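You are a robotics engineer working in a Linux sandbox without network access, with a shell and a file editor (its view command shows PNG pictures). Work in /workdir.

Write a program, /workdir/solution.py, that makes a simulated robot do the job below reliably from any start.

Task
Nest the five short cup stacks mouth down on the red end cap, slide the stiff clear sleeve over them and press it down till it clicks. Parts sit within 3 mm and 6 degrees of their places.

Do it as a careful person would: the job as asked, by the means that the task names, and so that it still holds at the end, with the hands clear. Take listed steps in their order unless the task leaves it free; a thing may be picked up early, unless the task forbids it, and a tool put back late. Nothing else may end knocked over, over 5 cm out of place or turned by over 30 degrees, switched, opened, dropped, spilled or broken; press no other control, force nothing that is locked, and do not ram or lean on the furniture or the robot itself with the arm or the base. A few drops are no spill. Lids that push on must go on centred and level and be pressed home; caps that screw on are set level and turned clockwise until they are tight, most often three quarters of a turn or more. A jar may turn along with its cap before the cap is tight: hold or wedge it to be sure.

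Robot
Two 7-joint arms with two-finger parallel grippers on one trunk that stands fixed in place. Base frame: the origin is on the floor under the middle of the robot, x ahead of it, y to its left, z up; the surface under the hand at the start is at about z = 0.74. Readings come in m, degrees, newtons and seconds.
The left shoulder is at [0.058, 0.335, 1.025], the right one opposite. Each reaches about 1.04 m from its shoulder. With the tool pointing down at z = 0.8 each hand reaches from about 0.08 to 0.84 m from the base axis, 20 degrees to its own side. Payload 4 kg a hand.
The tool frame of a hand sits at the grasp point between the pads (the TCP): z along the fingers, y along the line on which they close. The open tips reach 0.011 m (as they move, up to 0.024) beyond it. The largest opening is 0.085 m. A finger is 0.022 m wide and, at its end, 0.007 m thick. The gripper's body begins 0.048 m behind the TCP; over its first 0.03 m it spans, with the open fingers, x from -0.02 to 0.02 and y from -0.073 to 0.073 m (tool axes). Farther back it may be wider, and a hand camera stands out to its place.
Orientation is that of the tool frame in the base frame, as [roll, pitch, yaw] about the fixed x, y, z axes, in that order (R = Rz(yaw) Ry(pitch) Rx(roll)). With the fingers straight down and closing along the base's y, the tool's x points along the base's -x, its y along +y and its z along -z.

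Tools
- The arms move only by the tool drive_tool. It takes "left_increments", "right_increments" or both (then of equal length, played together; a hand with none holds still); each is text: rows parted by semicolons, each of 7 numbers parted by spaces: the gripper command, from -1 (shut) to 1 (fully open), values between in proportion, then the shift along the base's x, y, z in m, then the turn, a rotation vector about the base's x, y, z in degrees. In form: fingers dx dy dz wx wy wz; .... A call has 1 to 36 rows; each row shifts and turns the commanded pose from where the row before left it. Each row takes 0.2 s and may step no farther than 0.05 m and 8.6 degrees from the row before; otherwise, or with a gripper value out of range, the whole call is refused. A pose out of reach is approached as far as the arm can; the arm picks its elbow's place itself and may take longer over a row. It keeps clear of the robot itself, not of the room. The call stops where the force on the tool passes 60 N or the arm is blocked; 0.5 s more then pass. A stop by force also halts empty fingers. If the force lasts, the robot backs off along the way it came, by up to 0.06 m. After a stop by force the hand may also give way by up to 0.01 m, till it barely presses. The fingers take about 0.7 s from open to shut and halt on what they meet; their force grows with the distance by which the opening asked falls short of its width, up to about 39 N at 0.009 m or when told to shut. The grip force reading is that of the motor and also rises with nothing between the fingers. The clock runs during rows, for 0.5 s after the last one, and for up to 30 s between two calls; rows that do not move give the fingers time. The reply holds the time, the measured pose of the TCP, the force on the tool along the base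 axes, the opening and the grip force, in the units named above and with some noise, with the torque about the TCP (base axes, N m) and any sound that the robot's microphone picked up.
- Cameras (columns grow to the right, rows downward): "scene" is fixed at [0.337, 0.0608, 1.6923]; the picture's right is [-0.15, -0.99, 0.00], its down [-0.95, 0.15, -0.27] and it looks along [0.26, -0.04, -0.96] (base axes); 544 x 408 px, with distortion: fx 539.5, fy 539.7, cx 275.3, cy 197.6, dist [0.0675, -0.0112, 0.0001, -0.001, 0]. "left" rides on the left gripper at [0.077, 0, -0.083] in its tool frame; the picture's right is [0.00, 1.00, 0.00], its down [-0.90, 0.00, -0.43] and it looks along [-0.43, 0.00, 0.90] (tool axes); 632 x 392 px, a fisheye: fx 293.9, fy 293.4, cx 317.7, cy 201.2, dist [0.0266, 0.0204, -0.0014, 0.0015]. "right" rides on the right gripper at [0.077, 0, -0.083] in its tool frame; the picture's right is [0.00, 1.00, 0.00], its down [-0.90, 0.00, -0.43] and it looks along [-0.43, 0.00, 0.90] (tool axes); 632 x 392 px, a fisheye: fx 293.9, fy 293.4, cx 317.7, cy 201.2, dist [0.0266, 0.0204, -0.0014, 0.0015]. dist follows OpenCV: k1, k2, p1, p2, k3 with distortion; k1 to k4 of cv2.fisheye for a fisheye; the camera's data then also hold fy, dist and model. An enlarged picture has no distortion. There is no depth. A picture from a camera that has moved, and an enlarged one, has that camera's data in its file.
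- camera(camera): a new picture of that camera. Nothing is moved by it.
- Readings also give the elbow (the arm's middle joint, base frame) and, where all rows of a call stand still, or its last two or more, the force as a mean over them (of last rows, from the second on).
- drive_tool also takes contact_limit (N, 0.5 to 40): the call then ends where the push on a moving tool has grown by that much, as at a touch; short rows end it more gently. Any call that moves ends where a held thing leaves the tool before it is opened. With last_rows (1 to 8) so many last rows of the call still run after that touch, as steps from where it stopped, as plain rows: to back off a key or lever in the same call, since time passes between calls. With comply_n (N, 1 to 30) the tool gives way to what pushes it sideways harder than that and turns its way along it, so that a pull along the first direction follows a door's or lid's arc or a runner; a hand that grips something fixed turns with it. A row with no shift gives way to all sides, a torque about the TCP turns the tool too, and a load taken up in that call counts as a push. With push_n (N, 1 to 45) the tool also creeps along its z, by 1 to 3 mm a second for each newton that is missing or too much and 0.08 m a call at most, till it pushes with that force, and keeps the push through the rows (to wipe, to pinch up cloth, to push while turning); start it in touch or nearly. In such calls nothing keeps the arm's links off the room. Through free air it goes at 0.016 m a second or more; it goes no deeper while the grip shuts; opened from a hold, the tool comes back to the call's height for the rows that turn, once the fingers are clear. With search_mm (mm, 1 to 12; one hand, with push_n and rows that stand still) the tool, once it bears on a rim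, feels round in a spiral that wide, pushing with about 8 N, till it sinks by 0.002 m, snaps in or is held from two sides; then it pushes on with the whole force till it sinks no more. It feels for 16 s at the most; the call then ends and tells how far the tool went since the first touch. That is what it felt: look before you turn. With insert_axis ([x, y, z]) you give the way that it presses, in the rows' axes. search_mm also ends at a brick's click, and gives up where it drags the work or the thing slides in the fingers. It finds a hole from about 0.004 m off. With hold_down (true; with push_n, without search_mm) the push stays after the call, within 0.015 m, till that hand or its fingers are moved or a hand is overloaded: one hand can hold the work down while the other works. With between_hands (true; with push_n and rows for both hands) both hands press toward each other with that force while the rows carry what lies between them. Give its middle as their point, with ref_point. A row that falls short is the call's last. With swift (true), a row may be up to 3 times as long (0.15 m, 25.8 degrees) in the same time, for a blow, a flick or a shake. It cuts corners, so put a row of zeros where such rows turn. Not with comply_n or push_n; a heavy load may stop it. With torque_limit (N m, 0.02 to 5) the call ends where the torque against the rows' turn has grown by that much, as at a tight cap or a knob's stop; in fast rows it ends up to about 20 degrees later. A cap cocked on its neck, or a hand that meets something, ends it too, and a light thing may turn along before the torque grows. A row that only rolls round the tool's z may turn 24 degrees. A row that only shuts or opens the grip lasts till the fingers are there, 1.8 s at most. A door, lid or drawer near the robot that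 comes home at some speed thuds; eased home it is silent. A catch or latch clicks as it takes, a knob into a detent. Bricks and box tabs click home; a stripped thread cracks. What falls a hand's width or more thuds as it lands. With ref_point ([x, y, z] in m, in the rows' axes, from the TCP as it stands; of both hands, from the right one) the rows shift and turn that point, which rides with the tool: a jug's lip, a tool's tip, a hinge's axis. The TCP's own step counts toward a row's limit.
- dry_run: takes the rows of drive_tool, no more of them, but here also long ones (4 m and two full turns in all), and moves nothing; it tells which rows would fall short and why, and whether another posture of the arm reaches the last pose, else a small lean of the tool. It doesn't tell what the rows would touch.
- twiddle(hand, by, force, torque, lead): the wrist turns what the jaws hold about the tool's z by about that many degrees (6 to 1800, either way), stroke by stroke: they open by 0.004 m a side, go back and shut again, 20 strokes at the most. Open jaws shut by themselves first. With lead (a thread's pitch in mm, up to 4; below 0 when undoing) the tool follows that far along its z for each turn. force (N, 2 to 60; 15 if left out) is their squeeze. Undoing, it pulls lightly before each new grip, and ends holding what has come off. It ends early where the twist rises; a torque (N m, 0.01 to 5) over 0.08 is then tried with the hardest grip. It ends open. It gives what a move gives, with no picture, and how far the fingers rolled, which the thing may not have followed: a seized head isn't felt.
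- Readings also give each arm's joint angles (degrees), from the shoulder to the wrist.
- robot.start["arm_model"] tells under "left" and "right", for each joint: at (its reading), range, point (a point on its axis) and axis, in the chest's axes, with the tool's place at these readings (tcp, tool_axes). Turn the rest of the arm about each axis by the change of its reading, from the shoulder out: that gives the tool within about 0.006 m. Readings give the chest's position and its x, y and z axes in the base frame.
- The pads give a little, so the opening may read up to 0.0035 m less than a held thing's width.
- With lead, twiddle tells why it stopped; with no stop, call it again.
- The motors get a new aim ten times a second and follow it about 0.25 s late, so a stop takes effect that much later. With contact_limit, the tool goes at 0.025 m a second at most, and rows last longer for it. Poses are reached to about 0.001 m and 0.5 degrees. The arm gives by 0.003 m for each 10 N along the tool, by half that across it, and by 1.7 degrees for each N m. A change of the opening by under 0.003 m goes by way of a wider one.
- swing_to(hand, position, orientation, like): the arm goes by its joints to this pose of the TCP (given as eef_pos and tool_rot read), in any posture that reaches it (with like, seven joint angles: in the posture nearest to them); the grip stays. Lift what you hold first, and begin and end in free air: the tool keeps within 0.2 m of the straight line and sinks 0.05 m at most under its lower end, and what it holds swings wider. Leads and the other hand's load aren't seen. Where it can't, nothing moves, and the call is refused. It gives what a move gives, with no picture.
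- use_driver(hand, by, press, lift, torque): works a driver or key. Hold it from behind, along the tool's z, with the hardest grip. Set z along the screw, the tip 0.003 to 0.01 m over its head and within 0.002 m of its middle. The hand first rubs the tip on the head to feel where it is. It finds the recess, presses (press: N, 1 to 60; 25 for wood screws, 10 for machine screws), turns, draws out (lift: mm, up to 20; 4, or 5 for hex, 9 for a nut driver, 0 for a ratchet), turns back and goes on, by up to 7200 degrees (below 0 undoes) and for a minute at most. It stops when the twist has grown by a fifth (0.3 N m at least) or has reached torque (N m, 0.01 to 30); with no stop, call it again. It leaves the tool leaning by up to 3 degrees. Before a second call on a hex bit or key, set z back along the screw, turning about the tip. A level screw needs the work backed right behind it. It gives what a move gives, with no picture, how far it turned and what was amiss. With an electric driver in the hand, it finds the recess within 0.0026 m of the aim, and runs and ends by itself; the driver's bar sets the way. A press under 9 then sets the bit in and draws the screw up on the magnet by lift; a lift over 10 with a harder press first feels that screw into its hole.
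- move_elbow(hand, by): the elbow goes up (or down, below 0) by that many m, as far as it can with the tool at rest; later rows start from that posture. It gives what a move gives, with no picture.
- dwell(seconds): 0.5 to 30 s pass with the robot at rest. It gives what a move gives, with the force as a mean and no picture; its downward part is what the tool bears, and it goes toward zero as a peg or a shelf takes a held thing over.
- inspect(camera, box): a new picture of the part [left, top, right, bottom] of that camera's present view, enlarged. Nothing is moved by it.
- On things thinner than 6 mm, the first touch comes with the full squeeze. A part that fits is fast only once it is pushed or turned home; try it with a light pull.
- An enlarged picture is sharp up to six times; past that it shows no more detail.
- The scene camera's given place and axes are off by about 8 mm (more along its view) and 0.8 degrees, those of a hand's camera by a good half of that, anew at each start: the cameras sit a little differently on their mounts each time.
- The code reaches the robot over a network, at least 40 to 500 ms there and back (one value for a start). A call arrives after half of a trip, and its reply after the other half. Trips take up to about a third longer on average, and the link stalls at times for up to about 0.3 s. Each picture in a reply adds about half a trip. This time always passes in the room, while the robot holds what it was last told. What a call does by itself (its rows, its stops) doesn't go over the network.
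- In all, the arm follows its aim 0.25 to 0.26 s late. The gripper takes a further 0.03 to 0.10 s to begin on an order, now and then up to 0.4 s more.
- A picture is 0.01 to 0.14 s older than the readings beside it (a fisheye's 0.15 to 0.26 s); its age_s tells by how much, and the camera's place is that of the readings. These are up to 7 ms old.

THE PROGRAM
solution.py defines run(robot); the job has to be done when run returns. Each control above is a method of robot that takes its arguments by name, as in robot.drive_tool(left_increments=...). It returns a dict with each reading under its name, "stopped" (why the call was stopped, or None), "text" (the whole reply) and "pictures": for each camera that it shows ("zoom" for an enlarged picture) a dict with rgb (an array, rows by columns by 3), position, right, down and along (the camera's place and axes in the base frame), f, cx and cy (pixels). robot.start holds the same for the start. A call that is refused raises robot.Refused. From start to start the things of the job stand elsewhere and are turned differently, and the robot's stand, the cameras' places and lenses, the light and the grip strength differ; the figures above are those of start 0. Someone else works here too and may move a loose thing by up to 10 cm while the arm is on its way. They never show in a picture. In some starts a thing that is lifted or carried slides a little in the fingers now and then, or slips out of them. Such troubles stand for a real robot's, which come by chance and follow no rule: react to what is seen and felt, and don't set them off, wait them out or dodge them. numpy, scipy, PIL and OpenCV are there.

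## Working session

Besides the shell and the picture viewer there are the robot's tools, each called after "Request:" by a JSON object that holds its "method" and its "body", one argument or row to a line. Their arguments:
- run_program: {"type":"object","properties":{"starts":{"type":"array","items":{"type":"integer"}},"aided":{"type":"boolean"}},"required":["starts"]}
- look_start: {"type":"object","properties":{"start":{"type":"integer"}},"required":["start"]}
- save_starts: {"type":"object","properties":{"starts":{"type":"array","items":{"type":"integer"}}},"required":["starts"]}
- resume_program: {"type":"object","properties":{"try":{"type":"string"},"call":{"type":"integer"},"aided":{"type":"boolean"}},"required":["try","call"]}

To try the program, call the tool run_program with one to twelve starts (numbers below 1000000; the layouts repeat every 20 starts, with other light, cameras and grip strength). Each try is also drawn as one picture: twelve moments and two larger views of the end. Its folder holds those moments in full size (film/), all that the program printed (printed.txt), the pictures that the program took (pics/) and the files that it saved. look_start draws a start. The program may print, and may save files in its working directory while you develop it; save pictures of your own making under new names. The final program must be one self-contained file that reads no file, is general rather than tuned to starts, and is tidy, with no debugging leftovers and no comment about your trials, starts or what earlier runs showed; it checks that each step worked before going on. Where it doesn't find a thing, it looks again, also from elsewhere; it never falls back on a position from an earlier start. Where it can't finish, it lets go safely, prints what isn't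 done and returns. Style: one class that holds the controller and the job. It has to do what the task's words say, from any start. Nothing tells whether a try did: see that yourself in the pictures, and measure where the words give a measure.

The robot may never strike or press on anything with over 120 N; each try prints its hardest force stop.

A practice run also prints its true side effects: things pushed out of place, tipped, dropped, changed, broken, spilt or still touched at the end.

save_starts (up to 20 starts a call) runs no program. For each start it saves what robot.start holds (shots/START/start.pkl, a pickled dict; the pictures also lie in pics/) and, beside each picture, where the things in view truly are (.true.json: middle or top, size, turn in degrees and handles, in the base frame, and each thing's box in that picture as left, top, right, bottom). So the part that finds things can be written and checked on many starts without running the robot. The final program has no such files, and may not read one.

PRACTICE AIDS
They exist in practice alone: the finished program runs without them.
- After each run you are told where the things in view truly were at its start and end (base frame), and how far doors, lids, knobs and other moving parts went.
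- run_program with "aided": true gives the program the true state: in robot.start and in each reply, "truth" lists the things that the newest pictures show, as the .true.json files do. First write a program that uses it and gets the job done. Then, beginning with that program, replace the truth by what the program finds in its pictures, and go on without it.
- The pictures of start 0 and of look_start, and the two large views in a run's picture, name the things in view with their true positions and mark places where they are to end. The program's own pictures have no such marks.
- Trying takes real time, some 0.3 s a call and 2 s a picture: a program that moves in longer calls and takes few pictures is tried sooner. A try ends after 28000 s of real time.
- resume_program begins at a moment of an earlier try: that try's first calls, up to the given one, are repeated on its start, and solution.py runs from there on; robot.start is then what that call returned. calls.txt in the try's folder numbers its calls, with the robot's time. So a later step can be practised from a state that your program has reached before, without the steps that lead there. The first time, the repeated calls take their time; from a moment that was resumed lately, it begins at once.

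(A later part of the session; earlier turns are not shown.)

View /workdir/runs/041_start527/film.png

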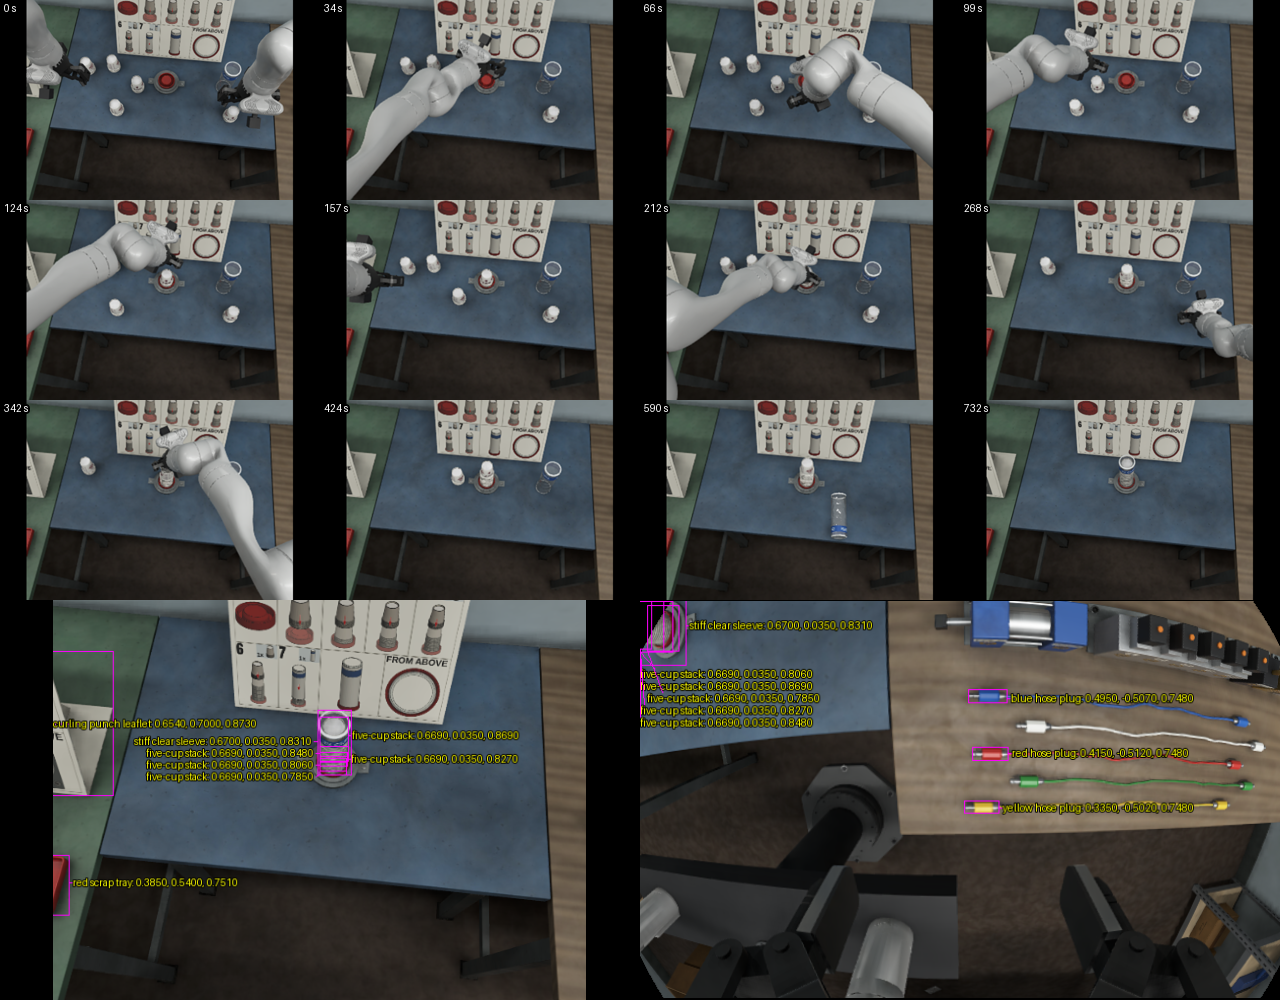

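Request:
{"method": "run_program", "body": {
  "starts": [536,537,538,539,540,541,542,543]
}}

```text
start 536: the program ran to its end; ended at 343 s after 222 calls; force stops 0; side effects: none; picture: runs/042_start536/film.png
truly, at the start (base frame, m): five-cup stack middle [0.565, 0.171, 0.773], turned -84.0 degrees; five-cup stack middle [0.641, 0.27, 0.773], turned -10.0 degrees; five-cup stack middle [0.651, 0.154, 0.773], turned -67.0 degrees; five-cup stack middle [0.749, 0.26, 0.773], turned 147.0 degrees; five-cup stack middle [0.552, 0.089, 0.773], turned -14.0 degrees; stiff clear sleeve middle [0.619, -0.117, 0.819], turned 107.0 degrees; red scrap tray middle [0.385, 0.54, 0.751], turned -90.0 degrees; red sleeve end cap middle [0.67, 0.035, 0.756], turned -90.0 degrees; brass cone nut middle [0.385, 0.66, 0.861], turned -90.0 degrees; nylon pilot cone middle [0.385, 0.66, 0.835], turned -90.0 degrees
truly, at the end (base frame, m): five-cup stack middle [0.67, 0.036, 0.827], turned -93.0 degrees; five-cup stack middle [0.67, 0.036, 0.848], turned -25.0 degrees; five-cup stack middle [0.67, 0.035, 0.785], turned -77.0 degrees; five-cup stack middle [0.67, 0.035, 0.869], turned 132.0 degrees; five-cup stack middle [0.67, 0.035, 0.806], turned -26.0 degrees; stiff clear sleeve middle [0.67, 0.035, 0.831], turned 118.0 degrees; red hose plug middle [0.415, -0.512, 0.748], turned -180.0 degrees; blue hose plug middle [0.495, -0.507, 0.748], turned -180.0 degrees; yellow hose plug middle [0.335, -0.502, 0.748], turned -180.0 degrees; red scrap tray middle [0.385, 0.54, 0.751], turned -90.0 degrees; curling punch leaflet middle [0.654, 0.7, 0.873], turned -90.0 degrees
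Done: the stacks are nested on the cap and the sleeve has clicked home.

start 537: the program ran to its end; ended at 606 s after 336 calls; force stops 0; side effects: none; picture: runs/042_start537/film.png
truly, at the start (base frame, m): five-cup stack middle [0.585, 0.225, 0.773], turned 145.0 degrees; five-cup stack middle [0.715, 0.279, 0.773], turned 56.0 degrees; five-cup stack middle [0.721, 0.154, 0.773], turned 72.0 degrees; five-cup stack middle [0.718, 0.378, 0.773], turned -4.0 degrees; five-cup stack middle [0.639, 0.061, 0.773], turned 71.0 degrees; stiff clear sleeve middle [0.648, -0.11, 0.819], turned -14.0 degrees; red scrap tray middle [0.435, 0.54, 0.751], turned -90.0 degrees; red sleeve end cap middle [0.72, 0.035, 0.756], turned -90.0 degrees; brass cone nut middle [0.435, 0.66, 0.861], turned -90.0 degrees; nylon pilot cone middle [0.435, 0.66, 0.835], turned -90.0 degrees
truly, at the end (base frame, m): five-cup stack middle [0.72, 0.037, 0.827], turned 131.0 degrees; five-cup stack middle [0.72, 0.037, 0.848], turned 12.0 degrees; five-cup stack middle [0.72, 0.037, 0.806], turned 64.0 degrees; five-cup stack middle [0.72, 0.037, 0.869], turned -55.0 degrees; five-cup stack middle [0.72, 0.036, 0.785], turned 70.0 degrees; stiff clear sleeve middle [0.72, 0.036, 0.831], turned -2.0 degrees; brass cone nut middle [0.435, 0.66, 0.861], turned -90.0 degrees; nylon pilot cone middle [0.435, 0.66, 0.835], turned -90.0 degrees; new curling die middle [0.435, 0.66, 0.81], turned -90.0 degrees; red hose plug middle [0.465, -0.512, 0.748], turned -180.0 degrees; yellow hose plug middle [0.385, -0.502, 0.748], turned -180.0 degrees; red scrap tray middle [0.435, 0.54, 0.751], turned -90.0 degrees; blue hose plug middle [0.545, -0.507, 0.748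], turned -180.0 degrees; curling punch leaflet middle [0.703, 0.7, 0.873], turned -90.0 degrees; worn curling die middle [0.435, 0.765, 0.748], turned -78.0 degrees
Setback: the sleeve slipped out of the fingers.
Done: the stacks are nested on the cap and the sleeve has clicked home.

start 538: the program ran to its end; ended at 323 s after 219 calls; force stops 0; side effects: none; picture: runs/042_start538/film.png
truly, at the start (base frame, m): five-cup stack middle [0.73, 0.268, 0.773], turned -156.0 degrees; five-cup stack middle [0.572, 0.254, 0.773], turned 11.0 degrees; five-cup stack middle [0.648, 0.15, 0.773], turned 128.0 degrees; five-cup stack middle [0.79, 0.352, 0.773], turned -139.0 degrees; five-cup stack middle [0.636, -0.033, 0.773], turned -85.0 degrees; stiff clear sleeve middle [0.655, -0.115, 0.819], turned 90.0 degrees; red scrap tray middle [0.435, 0.54, 0.751], turned -90.0 degrees; red sleeve end cap middle [0.72, 0.035, 0.756], turned -90.0 degrees; brass cone nut middle [0.435, 0.66, 0.861], turned -90.0 degrees; nylon pilot cone middle [0.435, 0.66, 0.835], turned -90.0 degrees; blue hose plug middle [0.545, -0.507, 0.748], turned -180.0 degrees
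truly, at the end (base frame, m): five-cup stack middle [0.721, 0.035, 0.827], turned -175.0 degrees; five-cup stack middle [0.721, 0.035, 0.848], turned -3.0 degrees; five-cup stack middle [0.721, 0.035, 0.806], turned 119.0 degrees; five-cup stack middle [0.721, 0.035, 0.869], turned -162.0 degrees; five-cup stack middle [0.72, 0.035, 0.785], turned -69.0 degrees; stiff clear sleeve middle [0.72, 0.035, 0.831], turned 99.0 degrees; red hose plug middle [0.465, -0.512, 0.748], turned -180.0 degrees; yellow hose plug middle [0.385, -0.502, 0.748], turned -180.0 degrees; red scrap tray middle [0.435, 0.54, 0.751], turned -90.0 degrees; blue hose plug middle [0.545, -0.507, 0.748], turned -180.0 degrees; curling punch leaflet middle [0.704, 0.7, 0.873], turned -90.0 degrees; worn curling die middle [0.435, 0.765, 0.748], turned -78.0 degrees
Done: the stacks are nested on the cap and the sleeve has clicked home.

start 539: the program ran to its end; ended at 343 s after 217 calls; force stops 0; side effects: none; picture: runs/042_start539/film.png
truly, at the start (base frame, m): five-cup stack middle [0.582, 0.132, 0.773], turned -133.0 degrees; five-cup stack middle [0.69, 0.093, 0.773], turned 34.0 degrees; five-cup stack middle [0.74, -0.009, 0.773], turned -170.0 degrees; five-cup stack middle [0.68, 0.198, 0.773], turned -96.0 degrees; five-cup stack middle [0.591, -0.095, 0.773], turned -151.0 degrees; stiff clear sleeve middle [0.712, -0.361, 0.819], turned 120.0 degrees; red scrap tray middle [0.435, 0.39, 0.751], turned -90.0 degrees; brass cone nut middle [0.435, 0.51, 0.861], turned -90.0 degrees; nylon pilot cone middle [0.435, 0.51, 0.835], turned -90.0 degrees; new curling die middle [0.435, 0.51, 0.81], turned -90.0 degrees; curling punch leaflet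 middle [0.704, 0.55, 0.873], turned -90.0 degrees
truly, at the end (base frame, m): five-cup stack middle [0.718, -0.115, 0.848], turned -147.0 degrees; five-cup stack middle [0.718, -0.115, 0.827], turned 17.0 degrees; five-cup stack middle [0.719, -0.115, 0.785], turned -178.0 degrees; five-cup stack middle [0.718, -0.115, 0.869], turned -124.0 degrees; five-cup stack middle [0.718, -0.115, 0.806], turned -155.0 degrees; stiff clear sleeve middle [0.72, -0.115, 0.831], turned 140.0 degrees; brass cone nut middle [0.435, 0.51, 0.861], turned -90.0 degrees; nylon pilot cone middle [0.435, 0.51, 0.835], turned -90.0 degrees; new curling die middle [0.435, 0.51, 0.81], turned -90.0 degrees; red scrap tray middle [0.435, 0.39, 0.751], turned -90.0 degrees; worn curling die middle [0.435, 0.615, 0.748], turned -78.0 degrees; curling punch leaflet middle [0.704, 0.55, 0.873], turned -90.0 degrees; yellow hose plug middle [0.385, -0.652, 0.748], turned -180.0 degrees; red hose plug middle [0.465, -0.662, 0.748], turned -180.0 degrees; blue hose plug middle [0.545, -0.657, 0.748], turned -180.0 degrees
Done: the stacks are nested on the cap and the sleeve has clicked home.

start 540: the program ran to its end; ended at 425 s after 217 calls; force stops 0; side effects: none; picture: runs/042_start540/film.png
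truly, at the start (base frame, m): five-cup stack middle [0.602, 0.177, 0.773], turned 136.0 degrees; five-cup stack middle [0.647, 0.308, 0.773], turned -174.0 degrees; five-cup stack middle [0.711, 0.078, 0.773], turned 66.0 degrees; five-cup stack middle [0.76, 0.278, 0.773], turned -32.0 degrees; five-cup stack middle [0.576, 0.086, 0.773], turned 95.0 degrees; stiff clear sleeve middle [0.574, -0.223, 0.819], turned 109.0 degrees; brass cone nut middle [0.385, 0.61, 0.861], turned -90.0 degrees; red scrap tray middle [0.385, 0.49, 0.751], turned -90.0 degrees; red sleeve end cap middle [0.67, -0.015, 0.756], turned -90.0 degrees; nylon pilot cone middle [0.385, 0.61, 0.835], turned -90.0 degrees; new curling die middle [0.385, 0.61, 0.81], turned -90.0 degrees
truly, at the end (base frame, m): five-cup stack middle [0.671, -0.013, 0.827], turned 131.0 degrees; five-cup stack middle [0.671, -0.013, 0.869], turned 153.0 degrees; five-cup stack middle [0.67, -0.014, 0.785], turned 39.0 degrees; five-cup stack middle [0.671, -0.013, 0.848], turned -57.0 degrees; five-cup stack middle [0.671, -0.013, 0.806], turned 63.0 degrees; stiff clear sleeve middle [0.67, -0.014, 0.831], turned 126.0 degrees; red scrap tray middle [0.385, 0.49, 0.751], turned -90.0 degrees; red hose plug middle [0.415, -0.562, 0.748], turned -180.0 degrees; blue hose plug middle [0.495, -0.557, 0.748], turned -180.0 degrees; yellow hose plug middle [0.335, -0.552, 0.748], turned -180.0 degrees; curling punch leaflet middle [0.653, 0.65, 0.873], turned -90.0 degrees; worn curling die middle [0.385, 0.715, 0.748], turned -78.0 degrees
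Done: the stacks are nested on the cap and the sleeve has clicked home.

start 541: the program ran to its end; ended at 337 s after 219 calls; force stops 0; side effects: none; picture: runs/042_start541/film.png
truly, at the start (base frame, m): five-cup stack middle [0.564, 0.273, 0.773], turned -15.0 degrees; five-cup stack middle [0.586, 0.378, 0.773], turned 68.0 degrees; five-cup stack middle [0.731, 0.2, 0.773], turned -29.0 degrees; five-cup stack middle [0.675, 0.407, 0.773], turned -91.0 degrees; five-cup stack middle [0.614, 0.128, 0.773], turned 29.0 degrees; stiff clear sleeve middle [0.727, -0.112, 0.819], turned -141.0 degrees; red sleeve end cap middle [0.72, 0.085, 0.756], turned -90.0 degrees; red scrap tray middle [0.435, 0.59, 0.751], turned -90.0 degrees; brass cone nut middle [0.435, 0.71, 0.861], turned -90.0 degrees; nylon pilot cone middle [0.435, 0.71, 0.835], turned -90.0 degrees
truly, at the end (base frame, m): five-cup stack middle [0.72, 0.086, 0.827], turned -27.0 degrees; five-cup stack middle [0.72, 0.085, 0.848], turned 39.0 degrees; five-cup stack middle [0.72, 0.085, 0.806], turned -37.0 degrees; five-cup stack middle [0.72, 0.086, 0.869], turned -118.0 degrees; five-cup stack middle [0.72, 0.085, 0.785], turned 29.0 degrees; stiff clear sleeve middle [0.72, 0.085, 0.831], turned -127.0 degrees; red hose plug middle [0.465, -0.462, 0.748], turned -180.0 degrees; yellow hose plug middle [0.385, -0.452, 0.748], turned -180.0 degrees; blue hose plug middle [0.545, -0.457, 0.748], turned -180.0 degrees; red scrap tray middle [0.435, 0.59, 0.751], turned -90.0 degrees; new curling die middle [0.435, 0.71, 0.81], turned -90.0 degrees
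Done: the stacks are nested on the cap and the sleeve has clicked home.

start 542: the program ran to its end; ended at 499 s after 309 calls; force stops 0; side effects: none; picture: runs/042_start542/film.png
truly, at the start (base frame, m): five-cup stack middle [0.565, 0.148, 0.773], turned 110.0 degrees; five-cup stack middle [0.619, 0.294, 0.773], turned -115.0 degrees; five-cup stack middle [0.685, 0.145, 0.773], turned -24.0 degrees; five-cup stack middle [0.722, 0.232, 0.773], turned 67.0 degrees; five-cup stack middle [0.515, -0.148, 0.773], turned 13.0 degrees; stiff clear sleeve middle [0.648, -0.145, 0.819], turned 107.0 degrees; red sleeve end cap middle [0.67, -0.015, 0.756], turned -90.0 degrees; red scrap tray middle [0.385, 0.49, 0.751], turned -90.0 degrees; brass cone nut middle [0.385, 0.61, 0.861], turned -90.0 degrees; nylon pilot cone middle [0.385, 0.61, 0.835], turned -90.0 degrees; new curling die middle [0.385, 0.61, 0.81], turned -90.0 degrees; sleeving leaflet middle [0.849, -0.043, 0.873], turned -86.0 degrees
truly, at the end (base frame, m): five-cup stack middle [0.67, -0.013, 0.806], turned 99.0 degrees; five-cup stack middle [0.67, -0.013, 0.869], turned -152.0 degrees; five-cup stack middle [0.67, -0.014, 0.785], turned -55.0 degrees; five-cup stack middle [0.67, -0.013, 0.848], turned 51.0 degrees; five-cup stack middle [0.67, -0.013, 0.827], turned 15.0 degrees; stiff clear sleeve middle [0.67, -0.014, 0.831], turned 116.0 degrees; red scrap tray middle [0.385, 0.49, 0.751], turned -90.0 degrees; red hose plug middle [0.415, -0.562, 0.748], turned -180.0 degrees; blue hose plug middle [0.495, -0.557, 0.748], turned -180.0 degrees; yellow hose plug middle [0.335, -0.552, 0.748], turned -180.0 degrees; curling punch leaflet middle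 [0.653, 0.65, 0.873], turned -90.0 degrees; worn curling die middle [0.385, 0.715, 0.748], turned -78.0 degrees
Setback: the cup stack slipped out of the fingers.
Setback: a cup stack is no longer where it was.
Setback: the cup stack slipped out of the fingers.
Done: the stacks are nested on the cap and the sleeve has clicked home.

start 543: the program ran to its end; ended at 340 s after 228 calls; force stops 0; side effects: none; picture: runs/042_start543/film.png
truly, at the start (base frame, m): five-cup stack middle [0.517, -0.026, 0.773], turned 109.0 degrees; five-cup stack middle [0.662, 0.184, 0.773], turned -29.0 degrees; five-cup stack middle [0.644, 0.073, 0.773], turned -37.0 degrees; five-cup stack middle [0.853, 0.198, 0.773], turned -12.0 degrees; five-cup stack middle [0.582, -0.301, 0.773], turned 179.0 degrees; stiff clear sleeve middle [0.632, -0.157, 0.819], turned -11.0 degrees; blue hose plug middle [0.495, -0.607, 0.748], turned -180.0 degrees; red hose plug middle [0.415, -0.612, 0.748], turned -180.0 degrees; yellow hose plug middle [0.335, -0.602, 0.748], turned -180.0 degrees; red sleeve end cap middle [0.67, -0.065, 0.756], turned -90.0 degrees
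truly, at the end (base frame, m): five-cup stack middle [0.67, -0.064, 0.806], turned 98.0 degrees; five-cup stack middle [0.67, -0.064, 0.827], turned -75.0 degrees; five-cup stack middle [0.67, -0.064, 0.785], turned -61.0 degrees; five-cup stack middle [0.67, -0.064, 0.869], turned -16.0 degrees; five-cup stack middle [0.67, -0.064, 0.848], turned -143.0 degrees; stiff clear sleeve middle [0.67, -0.064, 0.831], turned -4.0 degrees; red scrap tray middle [0.385, 0.44, 0.751], turned -90.0 degrees; curling punch leaflet middle [0.653, 0.6, 0.873], turned -90.0 degrees; red hose plug middle [0.415, -0.612, 0.748], turned -180.0 degrees; blue hose plug middle [0.495, -0.607, 0.748], turned -180.0 degrees; yellow hose plug middle [0.335, -0.602, 0.748], turned -180.0 degrees
Done: the stacks are nested on the cap and the sleeve has clicked home.
```

View /workdir/runs/042_start537/film.png

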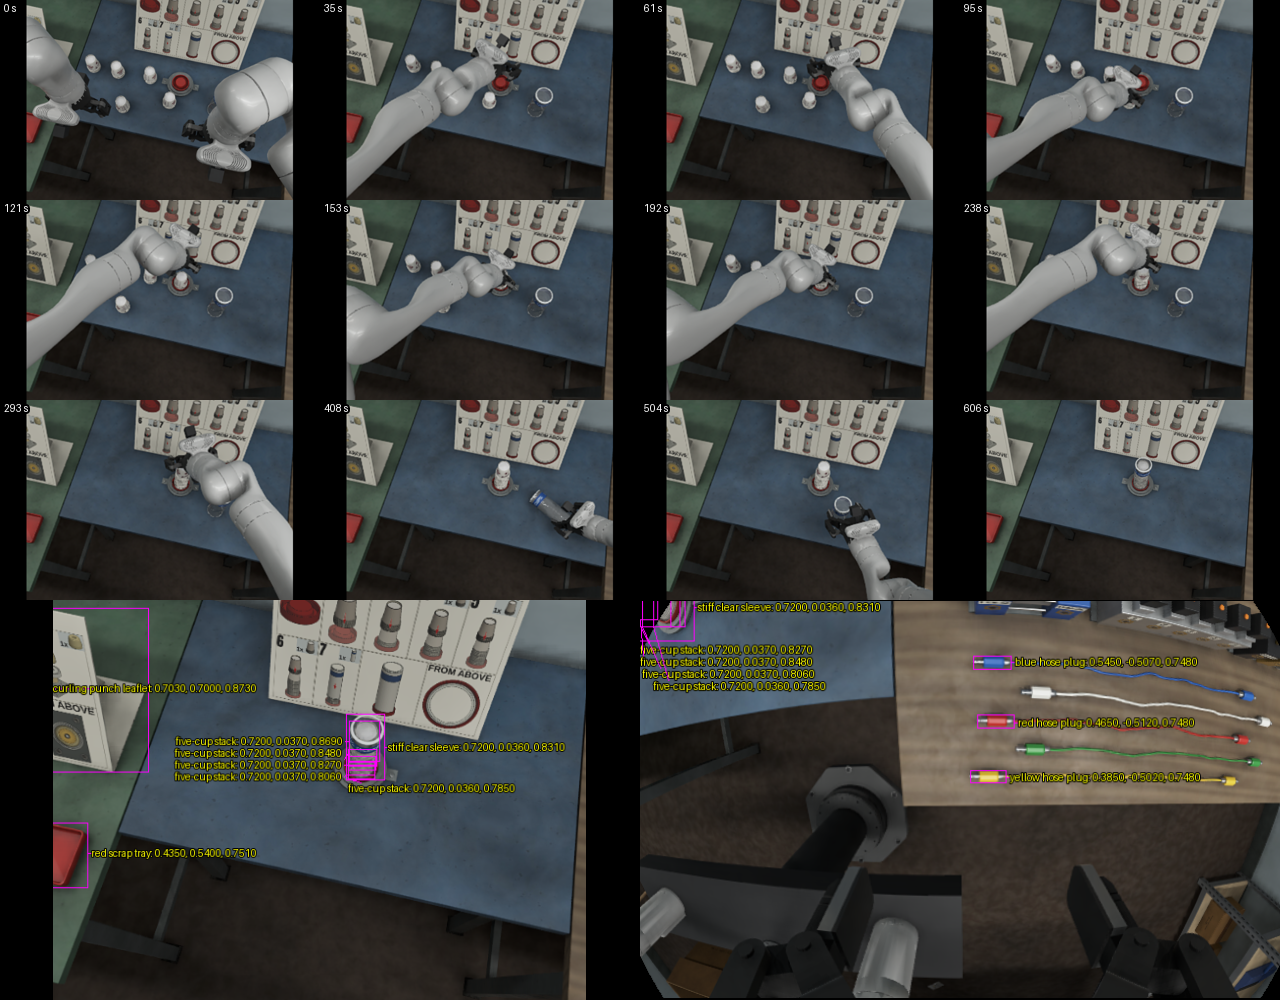

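View /workdir/runs/041_start533/film.png

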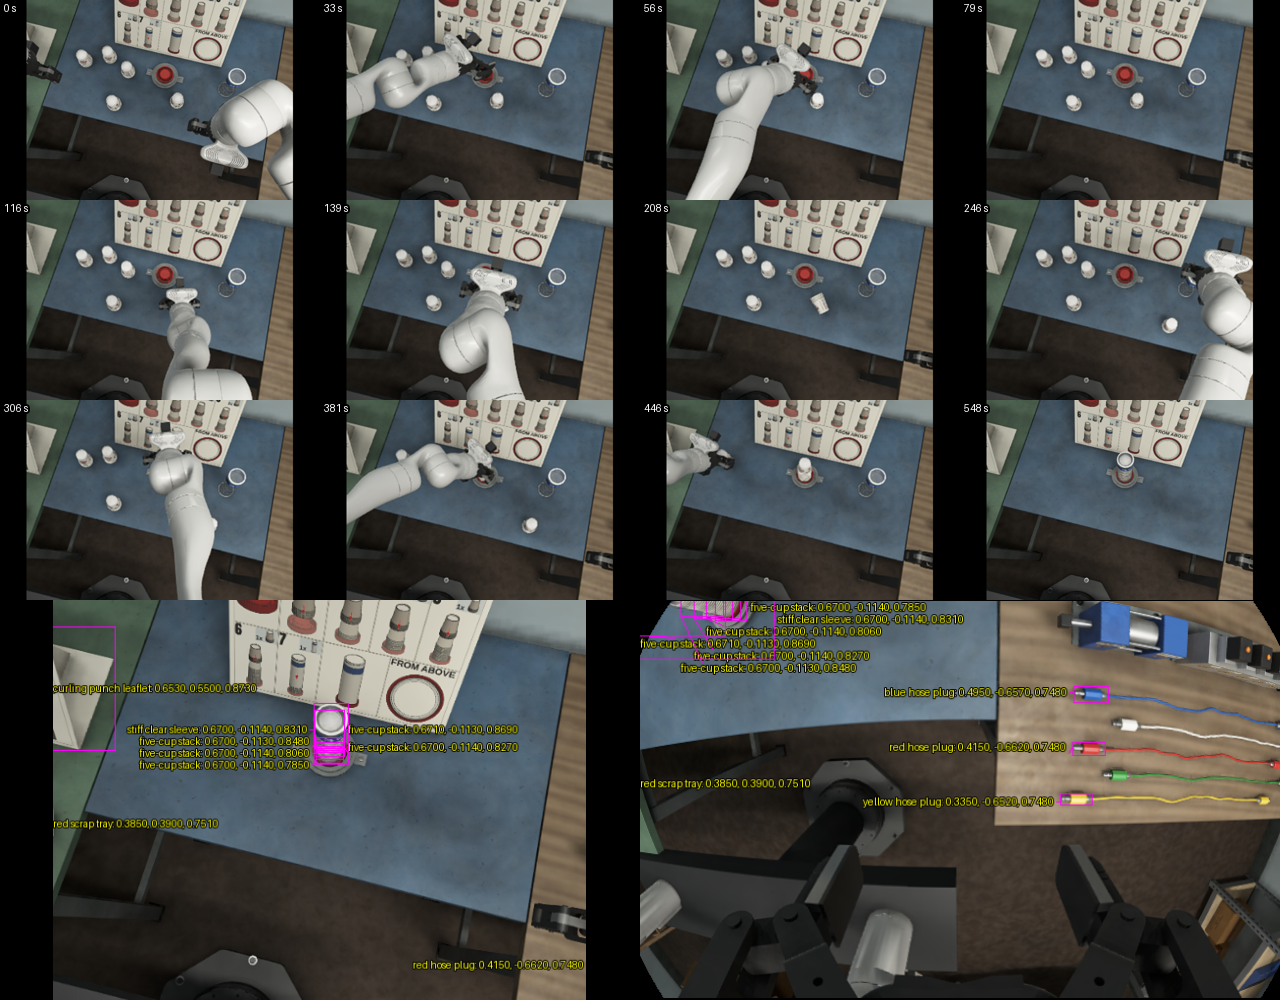

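View /workdir/runs/042_start542/film.png

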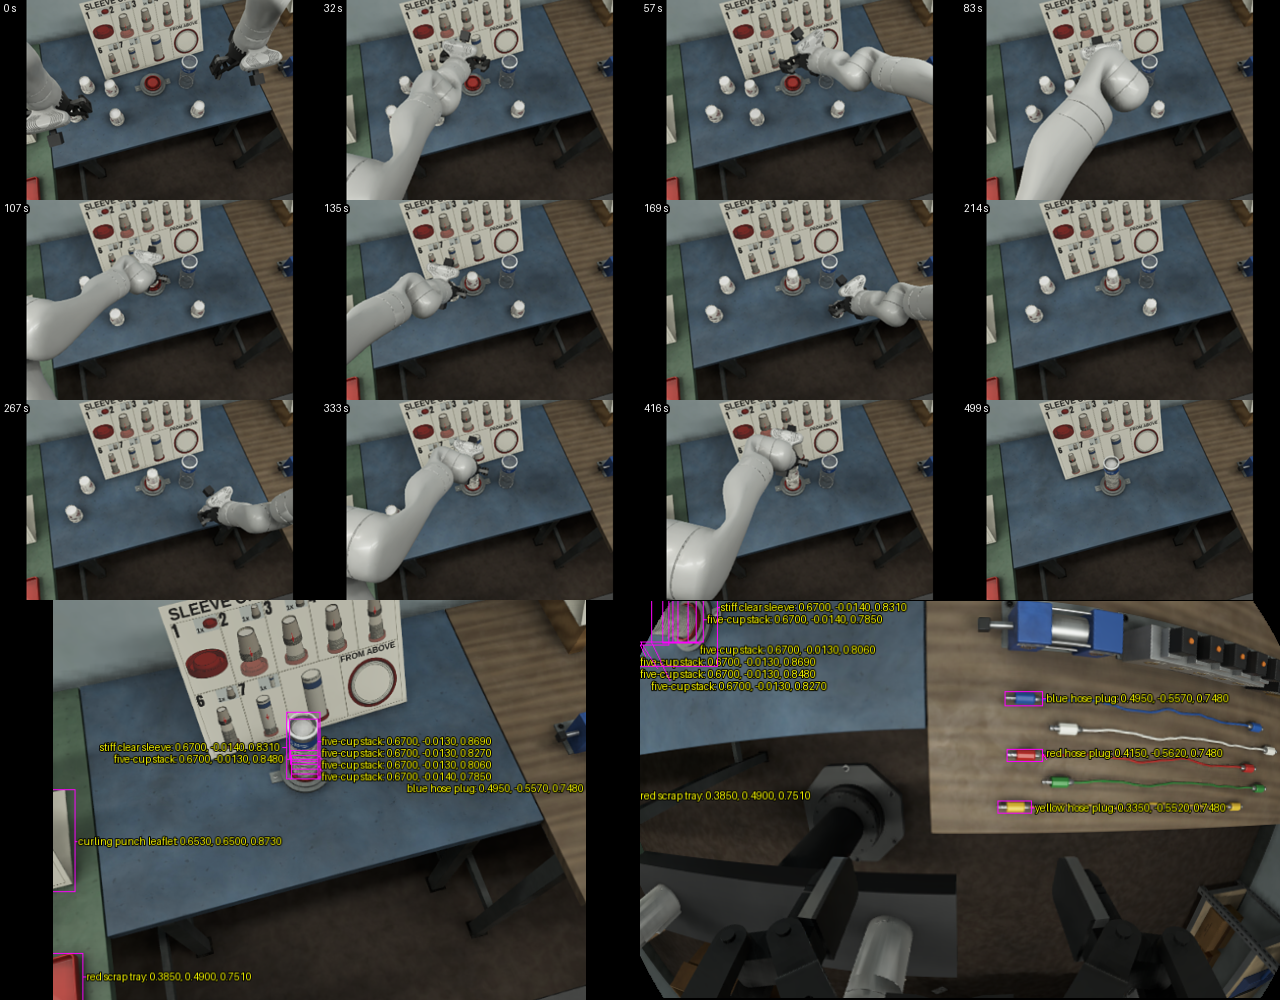

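```bash
cd /workdir; cmp solution.py runs/042_start543/solution.py && cmp solution.py dev/prog.py && echo final-is-tested; grep -H Setback runs/04[12]_*/printed.txt | sed 's#runs/##; s#/printed.txt##' | sort | uniq -c; grep -l "^Done" runs/04[12]_*/printed.txt | wc -l; grep -c dry_run runs/04[12]_*/calls.txt | grep -v ':0'; grep -niE "trial|start [0-9]|debug|earlier run|TODO" solution.py
```

```text
final-is-tested
      1 041_start524:Setback: a cup stack is no longer where it was.
      1 041_start526:Setback: a cup stack is no longer where it was.
      3 041_start527:Setback: the cup stack slipped out of the fingers.
      1 041_start527:Setback: the sleeve slipped out of the fingers.
      1 041_start529:Setback: a cup stack is no longer where it was.
      1 041_start532:Setback: a cup stack is no longer where it was.
      1 041_start533:Setback: the cup stack slipped out of the fingers.
      1 042_start537:Setback: the sleeve slipped out of the fingers.
      1 042_start542:Setback: a cup stack is no longer where it was.
      2 042_start542:Setback: the cup stack slipped out of the fingers.
20
runs/041_start527/calls.txt:1
runs/041_start533/calls.txt:1
runs/042_start537/calls.txt:3
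395:    trials = [(*ring_vote(light, view, ring, centre + height * axis, frame, pinch, reach), pinch)
397:    trials.sort(key=lambda trial: -trial[0])
400:                for _, middle, pinch in trials[:3]), key=lambda fit: fit[0])
```

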